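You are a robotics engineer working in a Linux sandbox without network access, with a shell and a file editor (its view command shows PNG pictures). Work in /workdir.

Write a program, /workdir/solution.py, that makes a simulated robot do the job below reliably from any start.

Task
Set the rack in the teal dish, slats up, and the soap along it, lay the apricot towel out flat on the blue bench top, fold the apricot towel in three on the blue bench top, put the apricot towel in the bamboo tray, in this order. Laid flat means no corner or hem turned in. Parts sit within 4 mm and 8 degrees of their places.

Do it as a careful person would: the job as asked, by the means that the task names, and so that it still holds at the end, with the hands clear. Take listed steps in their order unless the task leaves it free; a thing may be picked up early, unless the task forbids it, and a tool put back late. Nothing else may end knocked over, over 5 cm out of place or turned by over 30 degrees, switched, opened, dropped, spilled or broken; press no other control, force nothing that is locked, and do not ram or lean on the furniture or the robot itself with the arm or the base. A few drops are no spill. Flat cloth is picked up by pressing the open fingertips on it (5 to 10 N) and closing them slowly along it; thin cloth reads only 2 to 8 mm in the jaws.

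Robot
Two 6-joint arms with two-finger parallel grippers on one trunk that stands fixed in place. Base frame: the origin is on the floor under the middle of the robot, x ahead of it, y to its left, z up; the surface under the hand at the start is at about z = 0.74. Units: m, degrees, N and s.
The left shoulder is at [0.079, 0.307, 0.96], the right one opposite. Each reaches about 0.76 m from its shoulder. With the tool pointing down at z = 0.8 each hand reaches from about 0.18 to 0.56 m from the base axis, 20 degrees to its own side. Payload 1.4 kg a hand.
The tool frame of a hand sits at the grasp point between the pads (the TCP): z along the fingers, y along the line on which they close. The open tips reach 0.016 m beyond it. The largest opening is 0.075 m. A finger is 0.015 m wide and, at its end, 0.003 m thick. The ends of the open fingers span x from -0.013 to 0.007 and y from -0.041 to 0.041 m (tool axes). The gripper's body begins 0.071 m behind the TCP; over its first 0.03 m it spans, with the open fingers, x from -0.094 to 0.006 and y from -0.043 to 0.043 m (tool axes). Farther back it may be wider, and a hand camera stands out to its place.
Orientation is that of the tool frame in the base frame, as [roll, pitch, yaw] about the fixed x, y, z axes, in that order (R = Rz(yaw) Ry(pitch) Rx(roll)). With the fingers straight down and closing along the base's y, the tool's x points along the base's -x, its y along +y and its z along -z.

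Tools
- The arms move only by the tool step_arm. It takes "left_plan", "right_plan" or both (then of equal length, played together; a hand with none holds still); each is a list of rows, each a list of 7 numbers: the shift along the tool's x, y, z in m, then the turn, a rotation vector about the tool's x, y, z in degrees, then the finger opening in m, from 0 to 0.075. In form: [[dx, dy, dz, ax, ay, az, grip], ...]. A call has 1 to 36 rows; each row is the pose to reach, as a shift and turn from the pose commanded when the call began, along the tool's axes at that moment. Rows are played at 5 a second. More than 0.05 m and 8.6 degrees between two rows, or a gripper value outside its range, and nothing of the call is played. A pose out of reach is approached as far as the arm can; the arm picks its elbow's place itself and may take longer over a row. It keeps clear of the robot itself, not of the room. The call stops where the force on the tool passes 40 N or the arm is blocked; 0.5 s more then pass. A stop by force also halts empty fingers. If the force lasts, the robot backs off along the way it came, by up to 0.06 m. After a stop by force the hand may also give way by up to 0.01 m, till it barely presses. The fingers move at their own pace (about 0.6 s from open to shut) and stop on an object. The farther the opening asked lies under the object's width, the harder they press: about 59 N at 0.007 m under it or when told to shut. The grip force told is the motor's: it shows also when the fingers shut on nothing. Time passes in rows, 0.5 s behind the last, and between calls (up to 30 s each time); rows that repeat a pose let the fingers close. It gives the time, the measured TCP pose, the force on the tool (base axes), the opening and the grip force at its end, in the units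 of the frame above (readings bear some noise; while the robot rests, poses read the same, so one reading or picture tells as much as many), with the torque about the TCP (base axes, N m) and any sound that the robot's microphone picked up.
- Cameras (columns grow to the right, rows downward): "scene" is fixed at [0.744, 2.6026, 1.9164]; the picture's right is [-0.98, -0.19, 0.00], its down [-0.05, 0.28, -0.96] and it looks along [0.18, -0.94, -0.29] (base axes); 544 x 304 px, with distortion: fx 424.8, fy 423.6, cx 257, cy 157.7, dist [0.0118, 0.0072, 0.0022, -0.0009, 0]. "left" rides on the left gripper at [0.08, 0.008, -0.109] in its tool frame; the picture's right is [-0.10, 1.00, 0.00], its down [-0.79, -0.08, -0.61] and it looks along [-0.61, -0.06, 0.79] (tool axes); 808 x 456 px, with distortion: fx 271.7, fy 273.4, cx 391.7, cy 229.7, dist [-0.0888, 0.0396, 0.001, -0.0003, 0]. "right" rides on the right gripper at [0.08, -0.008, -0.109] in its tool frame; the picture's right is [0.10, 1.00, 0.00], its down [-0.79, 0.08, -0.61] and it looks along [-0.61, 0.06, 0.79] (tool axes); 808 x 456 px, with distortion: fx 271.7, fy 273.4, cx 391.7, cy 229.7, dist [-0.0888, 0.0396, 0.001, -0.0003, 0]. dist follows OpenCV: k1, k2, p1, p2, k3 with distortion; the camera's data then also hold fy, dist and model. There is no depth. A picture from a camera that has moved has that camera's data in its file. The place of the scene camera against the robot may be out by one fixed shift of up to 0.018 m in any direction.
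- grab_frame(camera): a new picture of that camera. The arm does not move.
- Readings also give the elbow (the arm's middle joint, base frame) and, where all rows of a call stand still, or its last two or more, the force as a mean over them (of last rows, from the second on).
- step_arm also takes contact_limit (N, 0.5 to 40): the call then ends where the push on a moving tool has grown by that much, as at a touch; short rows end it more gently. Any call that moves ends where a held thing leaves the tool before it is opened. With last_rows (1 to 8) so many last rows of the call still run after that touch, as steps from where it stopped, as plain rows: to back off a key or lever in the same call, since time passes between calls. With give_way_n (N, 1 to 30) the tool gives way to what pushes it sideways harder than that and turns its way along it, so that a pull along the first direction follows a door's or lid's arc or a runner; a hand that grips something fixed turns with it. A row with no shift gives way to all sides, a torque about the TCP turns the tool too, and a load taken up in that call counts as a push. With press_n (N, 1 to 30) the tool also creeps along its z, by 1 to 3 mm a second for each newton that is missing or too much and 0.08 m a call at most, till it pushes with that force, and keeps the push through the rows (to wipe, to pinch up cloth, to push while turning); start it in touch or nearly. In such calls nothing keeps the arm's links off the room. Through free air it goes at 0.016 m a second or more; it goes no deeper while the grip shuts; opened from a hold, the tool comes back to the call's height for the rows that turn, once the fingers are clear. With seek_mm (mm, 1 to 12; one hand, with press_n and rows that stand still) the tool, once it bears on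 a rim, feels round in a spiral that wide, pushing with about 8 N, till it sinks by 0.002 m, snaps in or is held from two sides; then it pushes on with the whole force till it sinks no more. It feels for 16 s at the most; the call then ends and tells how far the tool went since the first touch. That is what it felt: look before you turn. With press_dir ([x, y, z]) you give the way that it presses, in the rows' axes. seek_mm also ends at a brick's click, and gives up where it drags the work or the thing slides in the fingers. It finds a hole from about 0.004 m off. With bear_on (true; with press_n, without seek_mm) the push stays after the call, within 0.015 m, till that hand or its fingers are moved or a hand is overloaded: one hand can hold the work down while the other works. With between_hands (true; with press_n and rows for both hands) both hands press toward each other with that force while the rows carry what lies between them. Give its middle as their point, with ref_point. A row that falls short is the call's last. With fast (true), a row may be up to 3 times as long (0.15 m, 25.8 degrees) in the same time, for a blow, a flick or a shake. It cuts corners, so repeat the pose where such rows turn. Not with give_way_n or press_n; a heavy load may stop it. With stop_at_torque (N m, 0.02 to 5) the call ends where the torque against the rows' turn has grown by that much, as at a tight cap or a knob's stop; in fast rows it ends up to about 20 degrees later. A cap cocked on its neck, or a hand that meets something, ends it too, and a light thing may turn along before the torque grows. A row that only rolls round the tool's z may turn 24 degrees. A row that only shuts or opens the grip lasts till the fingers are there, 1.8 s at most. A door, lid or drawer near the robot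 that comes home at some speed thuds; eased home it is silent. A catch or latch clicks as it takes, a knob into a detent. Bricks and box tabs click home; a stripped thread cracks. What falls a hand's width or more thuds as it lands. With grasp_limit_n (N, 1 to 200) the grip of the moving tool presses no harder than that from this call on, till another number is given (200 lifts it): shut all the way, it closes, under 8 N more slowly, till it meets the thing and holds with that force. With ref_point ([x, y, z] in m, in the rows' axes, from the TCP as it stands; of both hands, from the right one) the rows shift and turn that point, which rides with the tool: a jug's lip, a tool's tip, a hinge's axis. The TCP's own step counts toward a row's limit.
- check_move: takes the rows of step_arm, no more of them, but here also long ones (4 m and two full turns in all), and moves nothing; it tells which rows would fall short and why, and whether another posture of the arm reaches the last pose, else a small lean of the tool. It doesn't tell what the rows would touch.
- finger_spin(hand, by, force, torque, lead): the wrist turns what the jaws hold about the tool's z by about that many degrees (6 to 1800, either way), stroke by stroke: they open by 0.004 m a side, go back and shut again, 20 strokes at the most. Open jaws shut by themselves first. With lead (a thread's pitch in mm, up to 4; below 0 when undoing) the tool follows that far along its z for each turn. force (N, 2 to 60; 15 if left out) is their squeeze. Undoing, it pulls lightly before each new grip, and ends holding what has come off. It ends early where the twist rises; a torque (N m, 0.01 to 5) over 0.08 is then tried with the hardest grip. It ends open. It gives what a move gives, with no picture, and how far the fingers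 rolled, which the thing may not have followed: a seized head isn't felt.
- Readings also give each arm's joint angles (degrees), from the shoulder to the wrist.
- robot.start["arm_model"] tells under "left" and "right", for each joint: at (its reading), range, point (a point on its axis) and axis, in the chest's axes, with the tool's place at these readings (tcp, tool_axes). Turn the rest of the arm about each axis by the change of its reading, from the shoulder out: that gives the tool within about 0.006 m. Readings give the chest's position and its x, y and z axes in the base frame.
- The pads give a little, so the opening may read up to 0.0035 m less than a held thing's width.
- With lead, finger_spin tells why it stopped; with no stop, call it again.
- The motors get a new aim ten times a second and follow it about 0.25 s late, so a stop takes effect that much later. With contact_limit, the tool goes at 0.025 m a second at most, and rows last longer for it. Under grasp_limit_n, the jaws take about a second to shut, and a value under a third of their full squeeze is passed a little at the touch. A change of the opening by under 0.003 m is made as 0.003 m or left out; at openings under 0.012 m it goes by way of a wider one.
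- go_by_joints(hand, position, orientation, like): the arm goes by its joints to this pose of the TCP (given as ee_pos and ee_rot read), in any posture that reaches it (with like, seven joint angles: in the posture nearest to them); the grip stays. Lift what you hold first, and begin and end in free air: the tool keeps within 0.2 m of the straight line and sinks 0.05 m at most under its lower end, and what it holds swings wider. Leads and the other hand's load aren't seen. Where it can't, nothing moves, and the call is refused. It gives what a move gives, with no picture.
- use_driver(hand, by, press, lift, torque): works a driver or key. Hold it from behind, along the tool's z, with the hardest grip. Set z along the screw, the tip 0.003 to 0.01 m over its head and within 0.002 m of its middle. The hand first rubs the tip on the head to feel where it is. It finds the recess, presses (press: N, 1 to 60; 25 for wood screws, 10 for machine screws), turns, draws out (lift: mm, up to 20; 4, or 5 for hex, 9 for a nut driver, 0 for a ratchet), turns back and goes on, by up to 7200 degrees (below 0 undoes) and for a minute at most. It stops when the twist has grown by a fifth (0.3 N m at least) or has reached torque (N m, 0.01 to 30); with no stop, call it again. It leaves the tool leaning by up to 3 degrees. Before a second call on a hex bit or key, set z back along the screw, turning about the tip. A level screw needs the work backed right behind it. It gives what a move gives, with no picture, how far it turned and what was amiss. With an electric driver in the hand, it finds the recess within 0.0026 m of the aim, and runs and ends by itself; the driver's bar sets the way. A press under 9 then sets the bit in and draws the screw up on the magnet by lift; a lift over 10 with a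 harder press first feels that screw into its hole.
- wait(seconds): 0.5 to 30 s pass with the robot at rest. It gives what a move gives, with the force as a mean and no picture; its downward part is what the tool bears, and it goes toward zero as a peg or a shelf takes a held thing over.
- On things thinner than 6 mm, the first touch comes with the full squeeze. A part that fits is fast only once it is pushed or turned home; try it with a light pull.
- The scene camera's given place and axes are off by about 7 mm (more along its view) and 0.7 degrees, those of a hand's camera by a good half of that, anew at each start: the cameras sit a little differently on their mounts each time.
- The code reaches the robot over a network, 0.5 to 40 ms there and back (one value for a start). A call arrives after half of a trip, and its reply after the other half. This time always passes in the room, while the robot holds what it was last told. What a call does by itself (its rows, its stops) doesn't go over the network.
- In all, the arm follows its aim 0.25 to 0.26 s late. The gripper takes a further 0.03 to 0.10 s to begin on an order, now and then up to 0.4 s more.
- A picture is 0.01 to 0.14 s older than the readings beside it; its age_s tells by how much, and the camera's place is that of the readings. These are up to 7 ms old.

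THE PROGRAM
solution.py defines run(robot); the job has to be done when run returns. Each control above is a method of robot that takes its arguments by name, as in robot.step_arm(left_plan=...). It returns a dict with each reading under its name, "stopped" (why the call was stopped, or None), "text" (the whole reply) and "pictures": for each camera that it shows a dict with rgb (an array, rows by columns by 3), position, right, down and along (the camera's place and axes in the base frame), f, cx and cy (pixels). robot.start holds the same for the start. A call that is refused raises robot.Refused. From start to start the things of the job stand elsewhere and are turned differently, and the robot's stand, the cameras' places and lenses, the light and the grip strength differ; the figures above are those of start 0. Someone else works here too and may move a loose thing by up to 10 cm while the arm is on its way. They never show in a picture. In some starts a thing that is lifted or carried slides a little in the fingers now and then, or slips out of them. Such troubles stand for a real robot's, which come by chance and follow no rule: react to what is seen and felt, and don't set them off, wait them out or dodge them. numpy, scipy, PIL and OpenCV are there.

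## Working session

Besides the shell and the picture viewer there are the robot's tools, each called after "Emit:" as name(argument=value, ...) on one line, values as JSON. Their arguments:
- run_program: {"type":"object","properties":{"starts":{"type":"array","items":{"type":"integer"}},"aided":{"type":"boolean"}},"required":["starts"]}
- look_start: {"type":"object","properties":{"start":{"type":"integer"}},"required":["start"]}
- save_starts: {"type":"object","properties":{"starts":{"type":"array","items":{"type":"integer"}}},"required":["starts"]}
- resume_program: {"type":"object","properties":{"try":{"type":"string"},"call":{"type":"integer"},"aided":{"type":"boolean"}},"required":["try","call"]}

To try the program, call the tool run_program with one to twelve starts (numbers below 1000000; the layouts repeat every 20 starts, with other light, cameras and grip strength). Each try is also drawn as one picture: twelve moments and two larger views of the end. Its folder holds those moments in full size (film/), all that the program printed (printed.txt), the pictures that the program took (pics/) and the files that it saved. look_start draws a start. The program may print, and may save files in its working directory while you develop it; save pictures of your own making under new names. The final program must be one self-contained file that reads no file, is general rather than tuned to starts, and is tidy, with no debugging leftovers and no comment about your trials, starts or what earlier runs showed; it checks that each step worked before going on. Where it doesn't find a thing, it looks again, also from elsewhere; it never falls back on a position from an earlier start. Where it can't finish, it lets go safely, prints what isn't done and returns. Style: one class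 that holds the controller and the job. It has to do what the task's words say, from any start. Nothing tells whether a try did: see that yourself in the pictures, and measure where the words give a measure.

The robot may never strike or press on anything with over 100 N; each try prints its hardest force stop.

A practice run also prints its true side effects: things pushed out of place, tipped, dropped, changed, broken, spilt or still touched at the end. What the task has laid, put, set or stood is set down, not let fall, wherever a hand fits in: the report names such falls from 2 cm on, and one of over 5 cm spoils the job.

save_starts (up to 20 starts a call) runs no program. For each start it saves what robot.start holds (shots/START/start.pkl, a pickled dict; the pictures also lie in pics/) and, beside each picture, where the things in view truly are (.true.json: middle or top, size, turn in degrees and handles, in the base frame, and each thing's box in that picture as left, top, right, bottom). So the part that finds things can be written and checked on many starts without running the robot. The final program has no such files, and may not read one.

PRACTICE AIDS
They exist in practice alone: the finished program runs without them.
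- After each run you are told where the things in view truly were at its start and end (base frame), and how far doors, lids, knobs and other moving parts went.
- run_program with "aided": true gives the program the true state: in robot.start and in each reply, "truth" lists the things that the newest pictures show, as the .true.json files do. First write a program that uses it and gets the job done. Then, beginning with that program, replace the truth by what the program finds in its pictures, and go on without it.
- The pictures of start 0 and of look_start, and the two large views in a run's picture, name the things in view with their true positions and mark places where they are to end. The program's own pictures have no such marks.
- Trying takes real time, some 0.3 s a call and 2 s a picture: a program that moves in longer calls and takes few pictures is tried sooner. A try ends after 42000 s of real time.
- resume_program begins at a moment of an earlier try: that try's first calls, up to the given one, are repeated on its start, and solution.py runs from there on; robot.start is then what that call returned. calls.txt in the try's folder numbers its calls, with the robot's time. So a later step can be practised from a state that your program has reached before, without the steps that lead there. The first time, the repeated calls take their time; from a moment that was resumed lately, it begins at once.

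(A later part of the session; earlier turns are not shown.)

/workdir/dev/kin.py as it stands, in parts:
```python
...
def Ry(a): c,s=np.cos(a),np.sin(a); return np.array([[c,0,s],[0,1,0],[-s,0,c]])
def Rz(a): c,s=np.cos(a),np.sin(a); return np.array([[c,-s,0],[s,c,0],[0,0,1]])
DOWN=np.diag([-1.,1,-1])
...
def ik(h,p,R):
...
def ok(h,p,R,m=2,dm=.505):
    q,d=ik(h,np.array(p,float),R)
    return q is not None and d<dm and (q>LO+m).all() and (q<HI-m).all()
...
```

View /workdir/runs/002_start0/film.png

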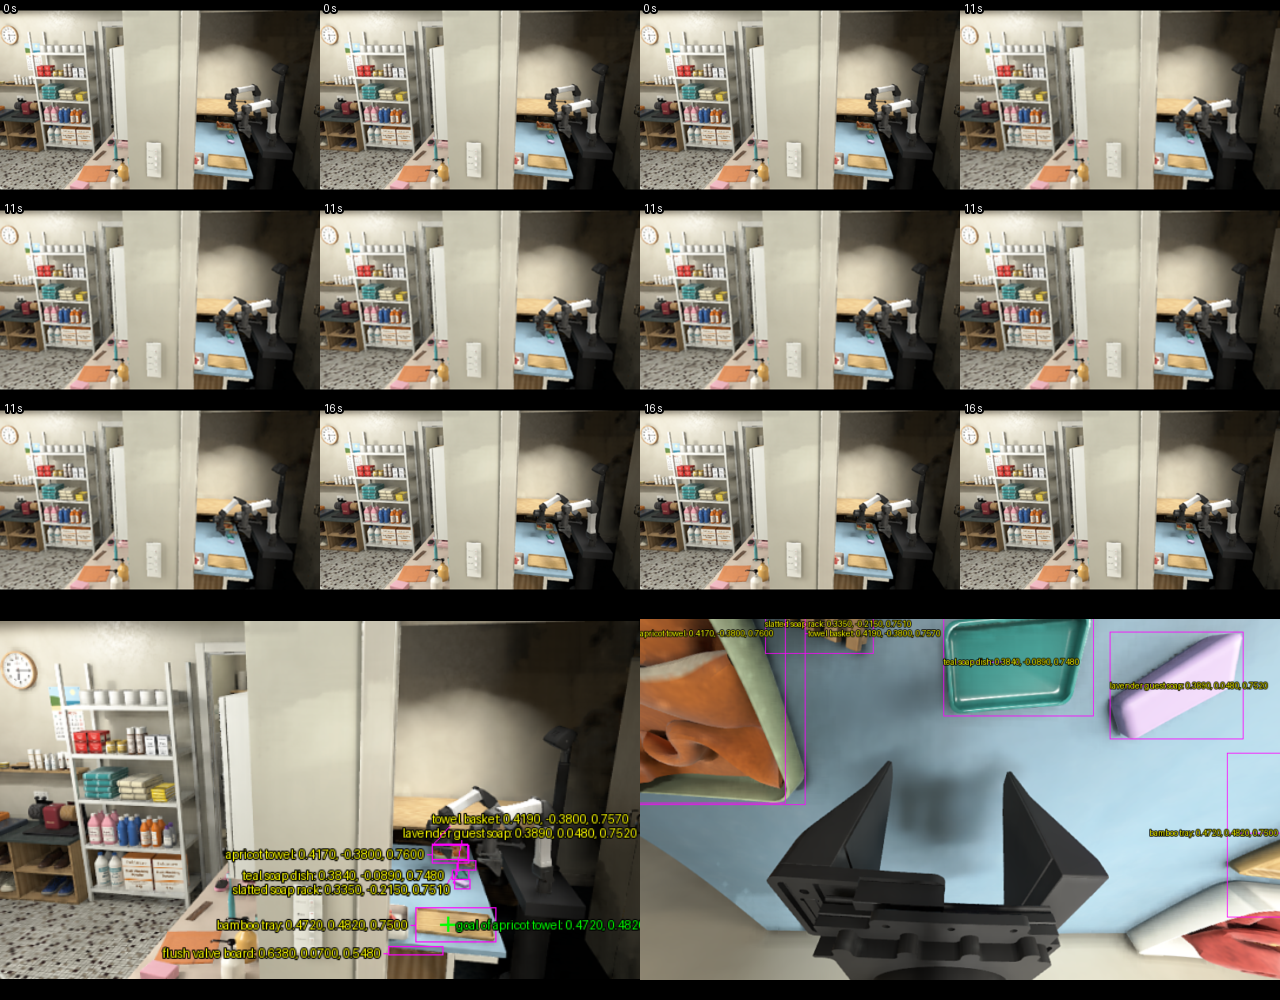

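```bash
cd /workdir/dev; cat > lab.py <<'E'
"""experiment helper (development only)"""
import numpy as np, pickle, time, cv2
from scipy.spatial.transform import Rotation as Rot
from kin import *
np.set_printoptions(precision=4,suppress=True,linewidth=160)
def ori(yaw=0,tilt=0,az=None):
    """yaw: roll about the fingers' own axis, as heading of -x tool; tilt toward azimuth az"""
    az=yaw if az is None else az
    a=np.radians(az)
    return Rz(a)@Ry(-np.radians(tilt))@Rz(np.radians(yaw)-a)@DOWN
class Lab:
    def __init__(s,robot):
        s.r=robot; s.st=dict(robot.start); s.n=0; s.t0=time.time()
        if 'left_ee_pos' not in s.st: s.upd(robot.wait(seconds=0.5))
        s.grip={h:s.st[h+'_gripper_width'] for h in('left','right')}
        for h in s.grip:
            if s.grip[h]<0.015: s.grip[h]=0.0
    def upd(s,r): s.st.update(r); return r
    def pose(s,h): return np.array(s.st[h+'_ee_pos']),Rot.from_euler('xyz',s.st[h+'_ee_rot'],degrees=True).as_matrix()
    def truth(s,name):
        for t in s.st['truth']:
            if name in t['name']: return t
    def path(s,step=0.04,astep=7.5,hold=1,**kw):
        """left=[(p,R,grip),...], right=[...] way points"""
        hs=[h for h in('left','right') if kw.get(h)]; W={h:kw.pop(h) for h in hs}
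        kw.pop('left',None);kw.pop('right',None)
        cur={h:s.pose(h) for h in hs}; rows={h:[] for h in hs}; base=dict(cur)
        for i in range(len(W[hs[0]])):
            n=1;T={}
            for h in hs:
                p,R,g=(list(W[h][i])+[None,None])[:3]; R=cur[h][1] if R is None else R; p=cur[h][0] if p is None else np.array(p,float)
                rv=Rot.from_matrix(R@cur[h][1].T).as_rotvec(); T[h]=(p,R,rv,s.grip[h] if g is None else g)
                n=max(n,int(np.ceil(np.linalg.norm(p-cur[h][0])/step)),int(np.ceil(np.degrees(np.linalg.norm(rv))/astep)))
                if not ok(h,p,R,0,.515): print('!! out of reach',h,p,ik(h,p,R))
            for h in hs:
                p,R,rv,g=T[h]
                for k in range(1,n+1):
                    rows[h].append((cur[h][0]+(p-cur[h][0])*k/n,Rot.from_rotvec(rv*k/n).as_matrix()@cur[h][1],s.grip[h]+(g-s.grip[h])*k/n))
                cur[h]=(p,R); s.grip[h]=g
        for h in hs: rows[h]+=[rows[h][-1]]*hold
        N=len(rows[hs[0]])
        for a in range(0,N,36):
            pl={}
            for h in hs:
                p0,R0=base[h]
                pl[h+'_plan']=[[*map(float,R0.T@(p-p0)),*map(float,Rot.from_matrix(R0.T@R).as_rotvec(degrees=True)),float(np.clip(g,0,.075))] for p,R,g in rows[h][a:a+36]]
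                base[h]=rows[h][min(a+35,N-1)][:2]
            r=s.upd(s.r.step_arm(**pl,**kw))
            if r['stopped']: print('stopped:',r['stopped'][:110]); break
        return r
    def go(s,h,p=None,R=None,g=None,it=0,**kw):
        r=s.path(**{h:[(p,R,g)]},**kw)
        for i in range(it): r=s.path(**{h:[(p,R,g)]},**kw)
        return r
    def show(s,h,tag=''):
        print(tag,'t=%.1f'%s.st['time_s'],'real %.0f'%(time.time()-s.t0),h,s.st[h+'_ee_pos'],s.st[h+'_ee_rot'],'F',s.st[h+'_wrist_force'],'w',s.st[h+'_gripper_width'],s.st[h+'_grasp_force'])
    def towel(s,tag=''):
        t=s.truth('towel') if s.truth('apricot') is None else s.truth('apricot')
        if t: print(tag,'towel',t.get('own_corners'),t.get('lies_open'),t.get('top_z'))
    def pic(s,c,tag=''):
        r=s.upd(s.r.grab_frame(camera=c)); p=r['pictures'][c]; s.n+=1
        d={k:v for k,v in s.st.items() if k not in('pictures','text','arm_model')}; d['pic']=p; d['cam']=c
        pickle.dump(d,open(f'p{s.n:03d}_{c}_{tag}.pkl','wb')); return p
    def pinch(s,h,g0,n=7,rows=10):
        s.upd(s.r.step_arm(**{h+'_plan':[[0,0,0,0,0,0,g0]]*5},press_n=n)); s.show(h,'pressed')
        s.upd(s.r.step_arm(**{h+'_plan':[[0,0,0,0,0,0,max(0,g0*(1-(i+1)/rows))] for i in range(rows+3)]},press_n=n)); s.grip[h]=0; s.show(h,'shut')
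E
cat > sheet.py <<'E'
import sys,glob,pickle,os
from PIL import Image,ImageDraw
# usage: sheet.py rundir cols width [pattern ...]
d=sys.argv[1]; cols=int(sys.argv[2]); w=int(sys.argv[3])
fs=sum([sorted(glob.glob(f'{d}/{p}.pkl')) for p in (sys.argv[4:] or ['p*'])],[])
h=w*456//808
im=Image.new('RGB',(w*cols,h*((len(fs)+cols-1)//cols)))
for i,f in enumerate(fs):
    a=Image.fromarray(pickle.load(open(f,'rb'))['pic']['rgb']).resize((w,h),Image.LANCZOS).rotate(180)
    ImageDraw.Draw(a).text((3,3),os.path.basename(f)[:-4],fill=(255,255,0)); im.paste(a,(w*(i%cols),h*(i//cols)))
im.save('/tmp/z.png')
E
cd ..; cat > solution.py <<'E'
import sys; sys.path.insert(0,'/workdir/dev')
from lab import *
def run(robot):
    L=Lab(robot)
    t=L.truth('apricot'); C=np.array(t['own_corners']); c=np.array(t['centre'])
    L.path(right=[([c[0],c[1],0.90],ori(0,0))],left=[([0.42,0.15,1.0],ori(-45,20))]); L.pic('right','above'); L.pic('left','side')
    D=C[3]; u=(c-D)[:2]; u/=np.linalg.norm(u); g=D[:2]+u*0.035
    R=ori(-45,0)
    L.go('right',[*g,0.83],R,0.04,it=1); L.show('right'); L.pic('right','pre')
    L.go('right',[*g,0.745],R,contact_limit=5,step=0.01); L.show('right','touch'); L.pic('right','touch')
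    L.pinch('right',0.04); L.pic('right','shut'); L.towel()
    L.go('right',[*g,0.88],R); L.show('right'); L.pic('right','lift'); L.pic('left','lift'); L.towel()
    L.go('right',[0.48,-0.2,1.05],ori(0,35)); L.show('right'); L.pic('left','lift2'); L.towel()
    L.go('right',[0.48,-0.15,1.22],ori(20,65)); L.show('right'); L.pic('left','lift3'); L.towel()
    print(L.truth('basket'))
E
```

```text
(no output)
```

Emit:
run_program(starts=[0], aided=true)

```text
start 0: the program ran to its end; ended at 25 s after 18 calls; force stops 0; side effects: apricot towel is still touched; picture: runs/003_start0/film.png
truly, at the start (base frame, m): teal soap dish middle [0.384, -0.089, 0.748], turned 101.0 degrees; slatted soap rack middle [0.335, -0.215, 0.751], turned -17.0 degrees; lavender guest soap middle [0.389, 0.048, 0.752], turned -44.0 degrees; apricot towel middle [0.417, -0.38, 0.76], its own corners [[0.327, -0.283, 0.769], [0.322, -0.463, 0.747], [0.497, -0.479, 0.782], [0.511, -0.29, 0.747]], 31% lying open; blue bench top top [0.628, 0.07, 0.74], turned -90.0 degrees; guest tray top [0.472, 0.482, 0.745], turned -92.0 degrees; towel basket middle [0.419, -0.38, 0.757], turned -92.0 degrees; bamboo tray middle [0.472, 0.482, 0.75], turned -92.0 degrees
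truly, at the end (base frame, m): teal soap dish middle [0.384, -0.089, 0.748], turned 101.0 degrees; slatted soap rack middle [0.335, -0.215, 0.751], turned -17.0 degrees; lavender guest soap middle [0.389, 0.048, 0.752], turned -44.0 degrees; apricot towel middle [0.494, -0.147, 1.018], its own corners [[0.419, -0.168, 0.863], [0.51, -0.192, 0.777], [0.533, -0.119, 1.017], [0.481, -0.113, 1.162]], 12% lying open; blue bench top top [0.628, 0.07, 0.74], turned -90.0 degrees; guest tray top [0.472, 0.482, 0.745], turned -92.0 degrees; bamboo tray middle [0.472, 0.482, 0.75], turned -92.0 degrees
 t=5.4 real 16 right [0.4885, -0.3137, 0.8289] [179.7, 0.2, 135.1] F [1.1, 0.4, 0.3] w 0.0397 0.0
stopped: stopped in row 8 (right hand): the force on the tool changed by as much as was asked; the commanded pose now l
touch t=8.9 real 38 right [0.4896, -0.313, 0.7764] [179.2, 0.8, 135.0] F [0.4, -0.2, 0.3] w 0.0397 0.1
pressed t=10.5 real 53 right [0.4903, -0.3133, 0.7759] [179.1, 0.9, 135.0] F [-2.4, 0.4, 4.6] w 0.0397 0.0
shut t=19.4 real 152 right [0.4957, -0.3143, 0.7685] [178.1, 1.5, 135.0] F [-0.9, -1.1, 7.9] w 0.0044 58.7
 towel [[0.328, -0.283, 0.769], [0.322, -0.463, 0.747], [0.497, -0.478, 0.781], [0.508, -0.288, 0.747]] 0.32 0.793
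 t=20.8 real 169 right [0.4823, -0.311, 0.8514] [-179.3, -1.0, 134.9] F [-1.0, -1.1, -0.5] w 0.0044 58.6
 towel [[0.328, -0.283, 0.769], [0.322, -0.463, 0.747], [0.492, -0.477, 0.783], [0.469, -0.267, 0.79]] 0.31 0.848
 t=23.3 real 191 right [0.4787, -0.2018, 1.0439] [-179.4, 33.2, 179.5] F [-2.4, -1.8, -3.8] w 0.0046 59.1
 towel [[0.325, -0.283, 0.786], [0.431, -0.462, 0.749], [0.533, -0.212, 0.823], [0.47, -0.187, 0.973]] 0.34 1.04
 t=25.3 real 206 right [0.475, -0.1509, 1.2167] [-179.5, 64.1, -160.1] F [0.2, -0.2, -2.1] w 0.0046 58.8
 towel [[0.417, -0.163, 0.863], [0.511, -0.188, 0.776], [0.533, -0.116, 1.017], [0.481, -0.113, 1.162]] 0.11 1.223
None
```

```bash
cd /workdir; python3 dev/sheet.py runs/003_start0 3 600
```

```text
(no output)
```

View /tmp/z.png

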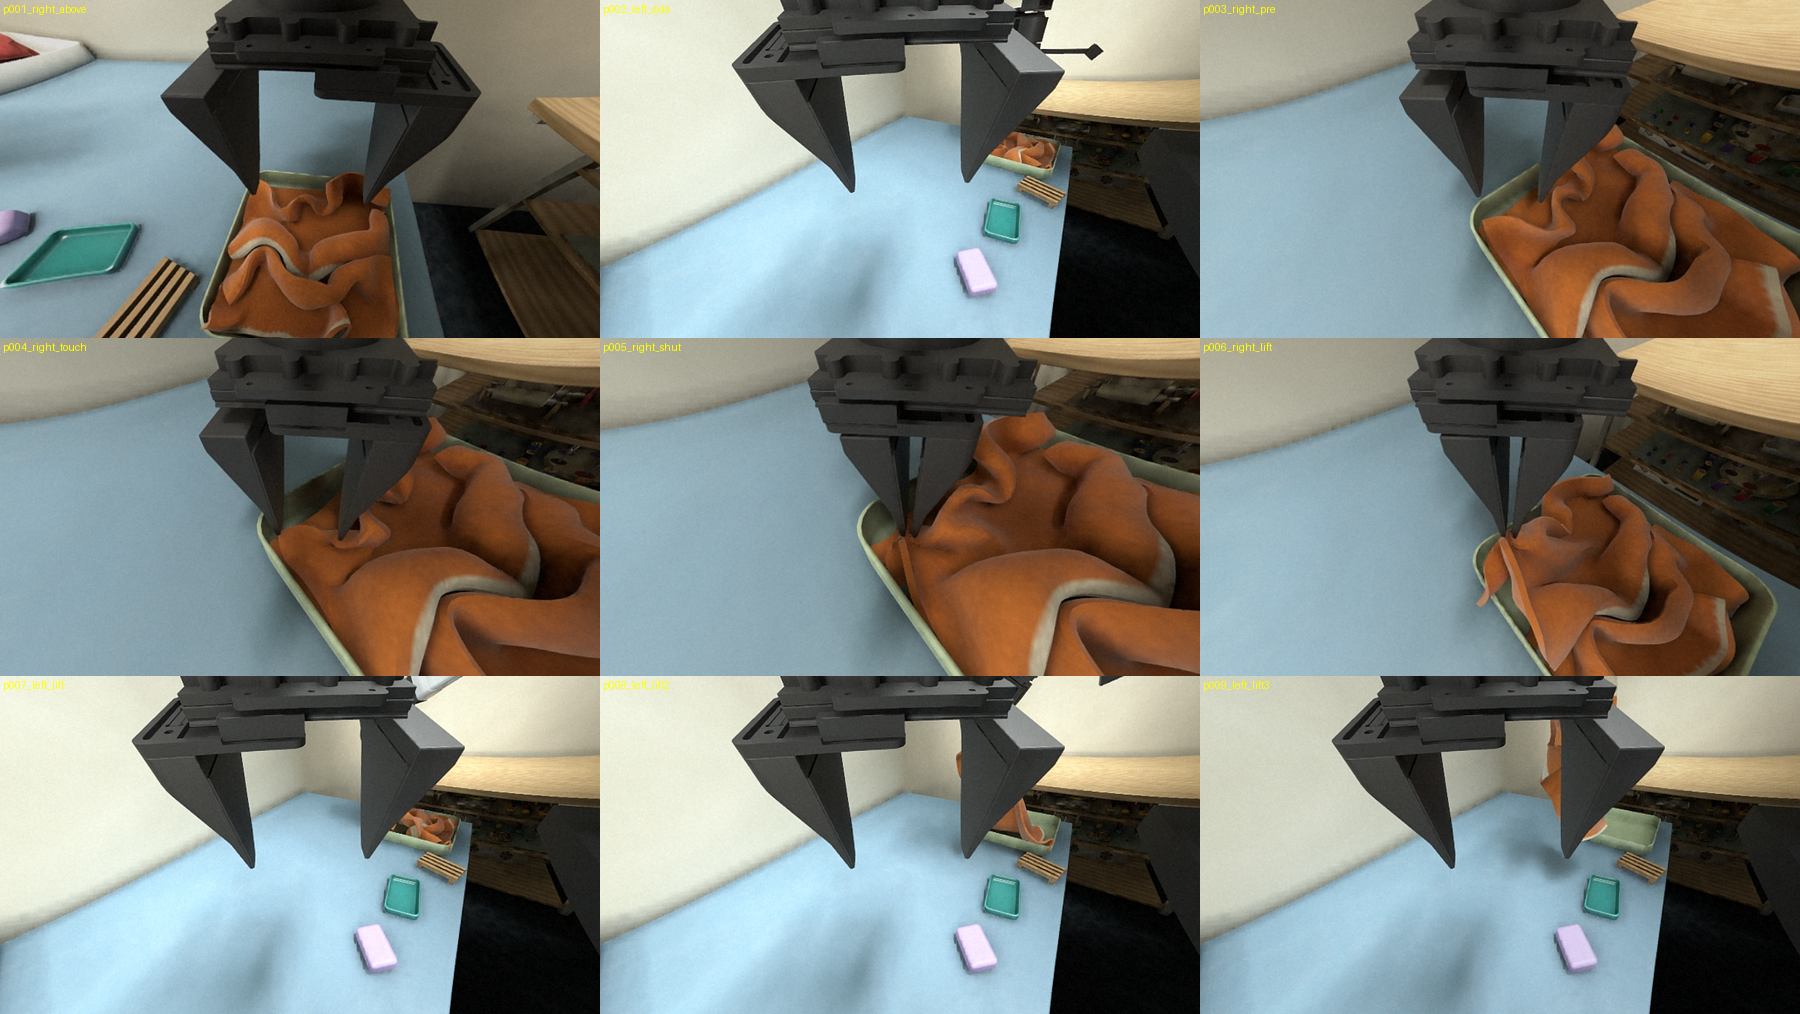

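```bash
cd /workdir; cat > solution.py <<'E'
import sys; sys.path.insert(0,'/workdir/dev')
from lab import *
def run(robot):
    print('begin',time.time())
    L=Lab(robot)
    rng=np.random.default_rng(1)
    b=L.truth('bench'); xn=b['top'][0]-0.345; yc=b['top'][1]
    d=np.array(L.truth('dish')['centre'])
    for h,sg in(('right',-1),('left',1)):
        o='left' if h=='right' else 'right'
        L.go(o,[0.2,-sg*0.45,1.0],ori(0,0))
        P=[([0.33,sg*0.25,1.0],ori(0,0)),([0.3,sg*0.15,1.02],ori(-sg*30,10)),([0.4,sg*0.2,1.05],ori(-sg*70,30,0)),([0.45,sg*0.3,0.95],ori(-sg*90,0)),
           ([0.42,d[1]+sg*0.12,0.86],ori(-sg*60,0)),([d[0]-0.03,d[1]+sg*0.05,0.85],ori(-sg*20,0)),([d[0]-0.03,d[1]+sg*0.05,0.85],ori(-sg*100,0)),([d[0]-0.03,d[1]+sg*0.05,0.9],ori(sg*40,0)),
           ([0.55,sg*0.1,0.9],ori(-sg*20,25)),([0.62,sg*0.15,0.88],ori(-sg*100,35,-sg*15)),([0.55,sg*0.2,1.0],ori(sg*60,35,-sg*15)),([0.25,sg*0.3,0.92],ori(0,0)),([0.33,sg*0.25,1.0],ori(0,0))]
        for i,(p,R) in enumerate(P):
            if not ok(h,p,R): print('skip',h,i); continue
            L.go(h,p,R,step=0.048,astep=8.3,hold=1); L.show(h,str(i)); L.pic(h,str(i))
    print('end',time.time())
E
```

```text
(no output)
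```

Emit:
run_program(starts=[3,9,11,12], aided=true)

```text
start 3: the program ran to its end; ended at 66 s after 54 calls; force stops 0; side effects: none; picture: runs/004_start3/film.png
truly, at the start (base frame, m): teal soap dish middle [0.348, -0.039, 0.748], turned 94.0 degrees; slatted soap rack middle [0.32, -0.168, 0.751], turned -91.0 degrees; lavender guest soap middle [0.328, 0.106, 0.752], turned 91.0 degrees; apricot towel middle [0.43, -0.345, 0.76], its own corners [[0.351, -0.239, 0.769], [0.327, -0.418, 0.747], [0.5, -0.452, 0.782], [0.533, -0.265, 0.747]], 31% lying open; blue bench top top [0.578, 0.12, 0.74], turned -90.0 degrees; guest tray top [0.423, 0.463, 0.745], turned -94.0 degrees; towel basket middle [0.432, -0.345, 0.757], turned -98.0 degrees; bamboo tray middle [0.423, 0.463, 0.75], turned -94.0 degrees
truly, at the end (base frame, m): teal soap dish middle [0.348, -0.039, 0.748], turned 94.0 degrees; slatted soap rack middle [0.32, -0.168, 0.751], turned -91.0 degrees; lavender guest soap middle [0.328, 0.106, 0.752], turned 91.0 degrees; apricot towel middle [0.43, -0.345, 0.76], its own corners [[0.351, -0.239, 0.769], [0.327, -0.418, 0.747], [0.5, -0.452, 0.782], [0.533, -0.265, 0.747]], 31% lying open; blue bench top top [0.578, 0.12, 0.74], turned -90.0 degrees; guest tray top [0.423, 0.463, 0.745], turned -94.0 degrees; bamboo tray middle [0.423, 0.463, 0.75], turned -94.0 degrees; towel basket middle [0.432, -0.345, 0.757], turned -98.0 degrees
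150.3] F [-0.6, 0.5, -0.3] w 0.0751 0.0
2 t=7.4 real 19 right [0.3994, -0.1973, 1.0494] [-151.7, 9.8, -107.2] F [0.0, 0.8, 0.2] w 0.0751 0.0
3 t=9.1 real 24 right [0.4514, -0.2992, 0.9534] [-178.8, 0.0, -89.9] F [-3.1, -0.1, 0.6] w 0.0751 0.0
4 t=10.7 real 28 right [0.4192, -0.1604, 0.8612] [179.7, -0.3, -119.8] F [-2.8, -2.0, -0.2] w 0.0751 0.0
5 t=12.4 real 34 right [0.3188, -0.0894, 0.8472] [180.0, -1.0, -160.0] F [2.5, 2.2, 0.3] w 0.0751 0.0
6 t=15.2 real 40 right [0.3188, -0.0877, 0.8494] [-179.6, 0.1, -80.6] F [1.5, 0.6, 0.1] w 0.0751 0.0
7 t=19.3 real 50 right [0.3183, -0.0884, 0.9007] [179.9, 0.2, 141.0] F [1.7, 0.9, 0.8] w 0.0751 0.1
8 t=21.7 real 57 right [0.5468, -0.1033, 0.9073] [179.9, 25.7, -160.7] F [0.1, 0.5, 0.4] w 0.0751 0.1
9 t=24.4 real 64 right [0.6204, -0.1493, 0.8677] [-146.3, 2.9, -79.2] F [3.0, 1.1, -0.2] w 0.0751 0.0
10 t=29.1 real 77 right [0.5514, -0.1995, 1.0009] [145.5, 8.9, 117.7] F [0.9, 0.2, -0.7] w 0.0751 0.0
11 t=31.7 real 84 right [0.2476, -0.3013, 0.9216] [179.3, 0.2, 179.7] F [2.7, -0.2, 0.3] w 0.0751 0.0
12 t=33.0 real 89 right [0.3268, -0.2482, 1.003] [-179.9, 0.3, -179.8] F [-2.5, -0.4, -1.7] w 0.0751 0.0
0 t=36.9 real 100 left [0.3262, 0.2471, 1.0041] [-179.4, 0.2, 179.7] F [-1.7, 0.8, -1.4] w 0.0751 0.0
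1 t=38.5 real 106 left [0.3005, 0.1488, 1.0172] [-179.4, 9.2, 150.4] F [1.2, -1.0, 0.0] w 0.0751 0.1
2 t=40.4 real 112 left [0.4001, 0.1975, 1.0497] [151.3, 9.6, 107.2] F [0.6, -0.7, 0.9] w 0.0751 0.1
3 t=42.1 real 118 left [0.4498, 0.3012, 0.9556] [179.1, 0.0, 90.0] F [-3.0, 0.6, -1.2] w 0.0751 0.1
4 t=44.1 real 124 left [0.4227, 0.0786, 0.8574] [180.0, 0.4, 119.9] F [2.3, -1.7, 0.4] w 0.0751 0.1
5 t=45.8 real 129 left [0.3188, 0.0152, 0.8485] [179.7, -1.2, 159.8] F [2.6, -1.7, -0.4] w 0.0751 0.1
6 t=48.6 real 137 left [0.3156, 0.0117, 0.8481] [179.9, 0.0, 80.8] F [1.6, -1.5, -0.4] w 0.0751 0.0
7 t=52.7 real 153 left [0.3176, 0.0093, 0.901] [-179.9, 0.1, -141.2] F [1.4, -1.2, 0.4] w 0.0751 0.1
8 t=55.1 real 162 left [0.5471, 0.1038, 0.9088] [179.9, 25.5, 161.0] F [-3.6, 1.4, -0.4] w 0.0751 0.0
9 t=57.8 real 173 left [0.6207, 0.148, 0.868] [146.1, 3.1, 78.7] F [4.6, -2.1, -0.7] w 0.0751 0.0
10 t=62.6 real 188 left [0.5532, 0.1993, 1.0012] [-145.6, 9.1, -117.6] F [3.3, -0.9, 0.5] w 0.0751 0.0
11 t=65.1 real 196 left [0.2494, 0.2971, 0.9226] [-179.0, 0.5, -179.6] F [1.3, 0.1, 0.8] w 0.0751 0.1
12 t=66.5 real 200 left [0.3268, 0.2531, 0.9998] [179.9, -0.1, 179.6] F [-1.9, 0.4, -0.8] w 0.0751 0.0
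end 1798598967.997365

start 9: the program ran to its end; ended at 66 s after 52 calls; force stops 0; side effects: none; picture: runs/004_start9/film.png
truly, at the start (base frame, m): teal soap dish middle [0.348, -0.137, 0.748], turned -114.0 degrees; slatted soap rack middle [0.359, -0.252, 0.751], turned -176.0 degrees; lavender guest soap middle [0.352, 0.005, 0.752], turned 97.0 degrees; apricot towel middle [0.42, -0.433, 0.76], its own corners [[0.351, -0.321, 0.769], [0.311, -0.497, 0.747], [0.479, -0.546, 0.782], [0.53, -0.363, 0.747]], 31% lying open; blue bench top top [0.628, 0.02, 0.74], turned -90.0 degrees; guest tray top [0.474, 0.36, 0.745], turned -98.0 degrees; bamboo tray middle [0.474, 0.36, 0.75], turned -98.0 degrees; towel basket middle [0.422, -0.434, 0.757], turned -103.0 degrees
truly, at the end (base frame, m): teal soap dish middle [0.348, -0.137, 0.748], turned -114.0 degrees; slatted soap rack middle [0.359, -0.252, 0.751], turned -176.0 degrees; lavender guest soap middle [0.352, 0.005, 0.752], turned 97.0 degrees; apricot towel middle [0.42, -0.433, 0.76], its own corners [[0.351, -0.321, 0.769], [0.311, -0.497, 0.747], [0.479, -0.546, 0.782], [0.53, -0.363, 0.747]], 31% lying open; blue bench top top [0.628, 0.02, 0.74], turned -90.0 degrees; guest tray top [0.474, 0.36, 0.745], turned -98.0 degrees; bamboo tray middle [0.474, 0.36, 0.75], turned -98.0 degrees; towel basket middle [0.422, -0.434, 0.757], turned -103.0 degrees
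 -179.8] F [-2.5, -1.4, -1.5] w 0.075 0.1
1 t=4.3 real 10 right [0.3023, -0.1479, 1.0164] [179.6, 9.6, -150.4] F [1.2, -0.5, 0.1] w 0.075 0.1
2 t=6.3 real 16 right [0.4005, -0.1979, 1.0519] [-151.3, 9.9, -107.5] F [1.3, 2.0, 0.8] w 0.075 0.1
3 t=8.1 real 22 right [0.4491, -0.3024, 0.9519] [-179.1, -0.3, -90.3] F [-1.8, 0.2, 0.3] w 0.075 0.1
4 t=9.8 real 28 right [0.4232, -0.2584, 0.8641] [-179.9, 0.1, -119.4] F [2.9, 0.3, 0.6] w 0.075 0.1
5 t=11.6 real 33 right [0.317, -0.1857, 0.8464] [179.8, -1.1, -159.8] F [1.6, 0.2, -0.1] w 0.075 0.1
6 t=14.4 real 42 right [0.3176, -0.1876, 0.8499] [-179.8, 0.0, -80.7] F [1.6, 1.0, 0.5] w 0.075 0.1
7 t=18.6 real 52 right [0.3187, -0.1857, 0.9003] [179.7, 0.2, 140.9] F [4.0, 1.1, -0.3] w 0.075 0.1
8 t=21.0 real 58 right [0.5482, -0.105, 0.9055] [-179.9, 25.3, -161.1] F [-3.7, -2.2, -0.5] w 0.075 0.1
9 t=23.8 real 66 right [0.621, -0.1475, 0.8693] [-146.1, 2.7, -78.6] F [3.5, 1.6, -0.2] w 0.075 0.1
10 t=28.6 real 78 right [0.5507, -0.2005, 1.0003] [145.5, 8.8, 117.5] F [4.7, 1.0, 1.7] w 0.075 0.0
11 t=31.2 real 86 right [0.2533, -0.2978, 0.9235] [179.2, 0.3, 179.6] F [2.9, -0.6, 0.0] w 0.075 0.1
12 t=32.6 real 91 right [0.3235, -0.2515, 0.9997] [-179.9, 0.0, -179.8] F [-1.8, -1.3, -1.1] w 0.075 0.2
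0 t=36.4 real 100 left [0.3295, 0.2484, 1.0008] [-179.5, 0.7, 179.9] F [-3.4, -0.3, -1.1] w 0.075 0.0
1 t=38.0 real 107 left [0.2989, 0.1501, 1.0184] [-179.4, 9.0, 150.4] F [1.5, -1.3, 1.3] w 0.075 0.0
2 t=40.0 real 113 left [0.3986, 0.199, 1.0512] [151.7, 9.5, 107.4] F [0.4, -0.4, -1.0] w 0.075 0.0
3 t=41.8 real 119 left [0.4526, 0.2999, 0.9549] [178.8, 0.1, 90.0] F [-3.7, -0.2, -1.6] w 0.075 0.2
skip left 4
5 t=44.4 real 128 left [0.3162, -0.087, 0.8542] [-179.6, 0.2, 159.8] F [-3.9, 6.9, -1.4] w 0.075 0.1
6 t=47.1 real 138 left [0.3182, -0.0838, 0.8386] [-178.9, -1.0, 80.3] F [2.9, -4.3, 0.4] w 0.075 0.0
7 t=51.5 real 153 left [0.3158, -0.0877, 0.8998] [179.9, -0.2, -140.5] F [-3.2, 2.6, -1.9] w 0.075 0.0
8 t=54.0 real 161 left [0.5498, 0.1034, 0.9113] [-179.7, 26.0, 160.7] F [-5.5, 2.6, -1.5] w 0.075 0.2
9 t=56.8 real 172 left [0.6204, 0.1464, 0.8677] [146.2, 2.7, 79.2] F [4.5, -2.5, 0.2] w 0.075 0.1
10 t=61.5 real 186 left [0.5501, 0.2023, 1.0007] [-145.5, 8.8, -117.9] F [2.8, -0.5, 2.0] w 0.075 0.2
11 t=64.2 real 197 left [0.2515, 0.2977, 0.9224] [-179.3, 0.4, -179.4] F [1.8, -0.1, 0.6] w 0.075 0.0
12 t=65.5 real 201 left [0.3263, 0.2513, 0.9981] [-179.9, 0.0, 179.8] F [-3.3, 1.7, -2.4] w 0.075 0.1
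end 1798598966.311386

start 11: the program ran to its end; ended at 61 s after 52 calls; force stops 0; side effects: none; picture: runs/004_start11/film.png
truly, at the start (base frame, m): teal soap dish middle [0.431, 0.084, 0.748], turned 41.0 degrees; slatted soap rack middle [0.416, -0.059, 0.751], turned 56.0 degrees; lavender guest soap middle [0.392, 0.199, 0.752], turned 64.0 degrees; apricot towel middle [0.481, -0.249, 0.76], its own corners [[0.397, -0.148, 0.769], [0.382, -0.328, 0.747], [0.556, -0.353, 0.782], [0.58, -0.164, 0.747]], 31% lying open; blue bench top top [0.678, 0.22, 0.74], turned -90.0 degrees; guest tray top [0.532, 0.622, 0.745], turned -89.0 degrees; towel basket middle [0.483, -0.25, 0.757], turned -95.0 degrees
truly, at the end (base frame, m): teal soap dish middle [0.431, 0.084, 0.748], turned 41.0 degrees; slatted soap rack middle [0.416, -0.059, 0.751], turned 56.0 degrees; lavender guest soap middle [0.392, 0.199, 0.752], turned 64.0 degrees; apricot towel middle [0.481, -0.249, 0.76], its own corners [[0.397, -0.148, 0.769], [0.382, -0.328, 0.747], [0.556, -0.353, 0.782], [0.58, -0.164, 0.747]], 31% lying open; blue bench top top [0.678, 0.22, 0.74], turned -90.0 degrees; guest tray top [0.532, 0.622, 0.745], turned -89.0 degrees; towel basket middle [0.483, -0.25, 0.757], turned -95.0 degrees
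.2, -1.4] w 0.0749 0.0
1 t=5.6 real 13 right [0.3021, -0.1496, 1.0166] [179.3, 9.6, -150.1] F [0.2, -1.1, 0.2] w 0.0749 0.0
2 t=7.6 real 19 right [0.4001, -0.1961, 1.0534] [-151.3, 10.2, -107.2] F [1.4, 1.6, 1.3] w 0.0749 0.1
3 t=9.3 real 25 right [0.4495, -0.3029, 0.954] [-179.1, 0.0, -90.2] F [-2.0, 0.0, -1.0] w 0.0749 0.1
4 t=11.2 real 30 right [0.4197, -0.0344, 0.8619] [179.9, 0.4, -119.5] F [-3.7, -3.4, -1.0] w 0.0749 0.1
skip right 5
6 t=13.0 real 35 right [0.4023, 0.0332, 0.8506] [179.7, 0.0, -81.0] F [-3.0, -4.2, -0.6] w 0.0749 0.1
7 t=14.5 real 39 right [0.3986, 0.0314, 0.8536] [179.7, -0.3, -112.6] F [1.1, 1.5, -2.0] w 0.0749 0.0
8 t=16.7 real 45 right [0.5487, -0.1004, 0.8983] [179.9, 24.4, -160.0] F [6.4, 1.7, -0.3] w 0.0749 0.0
9 t=19.4 real 52 right [0.6197, -0.1504, 0.8788] [-145.4, 2.8, -79.9] F [1.5, 0.4, 0.0] w 0.0749 0.1
10 t=24.1 real 63 right [0.5507, -0.2018, 1.0017] [145.3, 8.9, 118.1] F [5.0, 1.1, 1.3] w 0.0749 0.1
11 t=26.7 real 70 right [0.2516, -0.2962, 0.9229] [179.3, 0.7, 179.2] F [0.2, 0.0, -0.1] w 0.0749 0.1
12 t=28.0 real 74 right [0.3248, -0.2507, 0.9988] [179.6, 0.0, -179.5] F [-1.7, -1.4, -0.7] w 0.0749 0.0
0 t=31.9 real 86 left [0.3307, 0.2486, 1.0012] [-179.5, 0.5, 179.8] F [-2.3, 1.2, -0.5] w 0.0749 0.1
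1 t=33.4 real 92 left [0.3025, 0.1506, 1.0173] [180.0, 9.3, 150.8] F [1.9, -0.1, 0.7] w 0.0749 0.1
2 t=35.4 real 98 left [0.3996, 0.1967, 1.0513] [151.8, 9.8, 107.0] F [-1.0, -0.3, -0.1] w 0.0749 0.0
3 t=37.1 real 104 left [0.4512, 0.3013, 0.9532] [178.8, -0.1, 90.0] F [-3.7, 0.1, -2.3] w 0.0749 0.0
4 t=38.6 real 111 left [0.4216, 0.2045, 0.8637] [179.8, 0.2, 119.8] F [-0.7, -0.8, 0.9] w 0.0749 0.1
5 t=40.4 real 116 left [0.3981, 0.1356, 0.8481] [-179.9, -0.7, 160.1] F [-1.8, 1.3, 0.5] w 0.0749 0.1
6 t=43.1 real 125 left [0.4022, 0.1339, 0.844] [-179.4, -0.1, 80.6] F [4.5, -2.8, -0.9] w 0.0749 0.0
7 t=47.3 real 139 left [0.4008, 0.1316, 0.8997] [-179.8, 0.0, -141.1] F [2.3, -1.8, 0.8] w 0.0749 0.1
8 t=49.6 real 149 left [0.5481, 0.1044, 0.9077] [179.8, 25.2, 161.0] F [-3.0, 1.5, -0.4] w 0.0749 0.0
9 t=52.4 real 158 left [0.6211, 0.1467, 0.8693] [146.0, 3.0, 78.7] F [3.5, -1.5, -1.1] w 0.0749 0.1
10 t=57.1 real 173 left [0.5506, 0.2009, 1.0013] [-145.5, 9.0, -117.8] F [3.0, -0.9, 0.9] w 0.0749 0.0
11 t=59.6 real 182 left [0.2495, 0.2973, 0.9233] [-179.3, 0.4, -179.4] F [1.6, 0.0, 1.6] w 0.0749 0.1
12 t=61.0 real 186 left [0.3272, 0.2499, 0.9982] [-179.9, 0.2, 179.9] F [-2.4, 0.9, -1.1] w 0.0749 0.1
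end 1798598955.148011

start 12: the program ran to its end; ended at 67 s after 54 calls; force stops 0; side effects: none; picture: runs/004_start12/film.png
truly, at the start (base frame, m): teal soap dish middle [0.344, -0.023, 0.748], turned -26.0 degrees; slatted soap rack middle [0.303, -0.146, 0.751], turned -63.0 degrees; lavender guest soap middle [0.313, 0.091, 0.752], turned -64.0 degrees; apricot towel middle [0.378, -0.333, 0.76], its own corners [[0.297, -0.229, 0.769], [0.276, -0.408, 0.747], [0.449, -0.438, 0.782], [0.479, -0.251, 0.747]], 31% lying open; blue bench top top [0.578, 0.12, 0.74], turned -90.0 degrees; guest tray top [0.426, 0.503, 0.745], turned -85.0 degrees; towel basket middle [0.38, -0.333, 0.757], turned -97.0 degrees
truly, at the end (base frame, m): teal soap dish middle [0.344, -0.023, 0.748], turned -26.0 degrees; slatted soap rack middle [0.303, -0.146, 0.751], turned -63.0 degrees; lavender guest soap middle [0.313, 0.091, 0.752], turned -64.0 degrees; apricot towel middle [0.378, -0.333, 0.76], its own corners [[0.297, -0.229, 0.769], [0.276, -0.408, 0.747], [0.449, -0.438, 0.782], [0.479, -0.251, 0.747]], 31% lying open; blue bench top top [0.578, 0.12, 0.74], turned -90.0 degrees; guest tray top [0.426, 0.503, 0.745], turned -85.0 degrees; towel basket middle [0.38, -0.333, 0.757], turned -97.0 degrees; bamboo tray middle [0.426, 0.503, 0.75], turned -85.0 degrees
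1.0181] [179.5, 9.2, -150.2] F [2.1, 1.1, 0.2] w 0.075 0.1
2 t=7.5 real 20 right [0.4028, -0.1963, 1.0504] [-151.5, 9.7, -106.9] F [1.8, 2.5, 0.8] w 0.075 0.1
3 t=9.3 real 25 right [0.4475, -0.303, 0.9549] [-179.0, 0.0, -90.2] F [-3.7, -0.5, -1.0] w 0.075 0.0
4 t=10.9 real 29 right [0.4212, -0.1447, 0.8596] [179.8, 0.1, -119.8] F [0.9, 0.5, -0.2] w 0.075 0.1
5 t=12.7 real 35 right [0.3125, -0.0698, 0.8459] [179.8, -1.0, -159.8] F [0.1, -0.9, -1.4] w 0.075 0.1
6 t=15.5 real 41 right [0.3166, -0.0742, 0.8493] [-179.7, -0.3, -80.9] F [2.3, 1.5, -1.0] w 0.075 0.0
7 t=19.7 real 51 right [0.3145, -0.0715, 0.9005] [179.6, -0.1, 141.0] F [2.5, 1.1, 0.0] w 0.075 0.0
8 t=22.1 real 57 right [0.5479, -0.1036, 0.9074] [-179.7, 25.5, -160.7] F [-4.7, -1.1, -0.7] w 0.075 0.0
9 t=24.9 real 64 right [0.62, -0.1479, 0.8687] [-146.3, 2.8, -78.9] F [1.9, 0.6, 0.0] w 0.075 0.1
10 t=29.7 real 76 right [0.5495, -0.2027, 1.001] [145.5, 9.0, 117.8] F [3.2, -0.1, 0.8] w 0.075 0.1
11 t=32.3 real 84 right [0.2482, -0.297, 0.9225] [179.2, 0.5, 179.4] F [2.0, 0.4, 1.0] w 0.075 0.0
12 t=33.6 real 89 right [0.3285, -0.2503, 1.0001] [179.8, 0.1, -179.8] F [-4.0, -1.3, -1.9] w 0.075 0.1
0 t=37.4 real 100 left [0.3289, 0.253, 1.0038] [-179.9, 0.5, 179.6] F [-2.8, 0.3, -1.5] w 0.075 0.0
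1 t=39.0 real 106 left [0.301, 0.1491, 1.0154] [-179.5, 8.8, 150.5] F [1.4, -0.7, 0.5] w 0.075 0.0
2 t=41.0 real 112 left [0.4035, 0.1965, 1.0535] [150.8, 10.3, 107.0] F [1.8, -0.6, 0.7] w 0.075 0.1
3 t=42.8 real 118 left [0.4462, 0.302, 0.9531] [179.3, -0.2, 90.2] F [-3.8, 0.0, -0.3] w 0.075 0.1
4 t=44.6 real 125 left [0.4201, 0.0969, 0.8598] [-179.9, -0.2, 119.6] F [-3.3, 1.8, -1.0] w 0.075 0.2
5 t=46.4 real 132 left [0.3166, 0.0276, 0.8434] [180.0, -0.4, 160.2] F [3.3, -1.7, -0.2] w 0.075 0.1
6 t=49.2 real 142 left [0.3152, 0.027, 0.8523] [-179.9, -0.1, 80.5] F [1.6, -1.5, -0.1] w 0.075 0.0
7 t=53.4 real 158 left [0.3139, 0.0245, 0.9008] [-179.7, -0.1, -140.9] F [2.9, -2.0, 0.2] w 0.075 0.1
8 t=55.8 real 166 left [0.5483, 0.1036, 0.906] [179.9, 25.5, 160.7] F [3.6, -2.5, 0.5] w 0.075 0.2
9 t=58.5 real 175 left [0.62, 0.1492, 0.8714] [146.0, 2.9, 79.0] F [5.4, -1.9, 1.0] w 0.075 0.1
10 t=63.4 real 189 left [0.5516, 0.2009, 1.0031] [-145.3, 9.0, -117.5] F [3.2, -0.3, 1.3] w 0.075 0.1
11 t=65.9 real 198 left [0.2491, 0.2981, 0.923] [-179.4, 0.3, -179.6] F [2.0, -0.3, 0.7] w 0.075 0.0
12 t=67.3 real 202 left [0.3253, 0.2495, 0.9991] [-179.8, -0.3, 179.6] F [-2.7, -0.8, -1.9] w 0.075 0.1
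end 1798598967.7674265
```

```bash
cd /workdir; python3 dev/sheet.py runs/004_start12 2 808 p005* p006* p007* p008*
```

```text
(no output)
```

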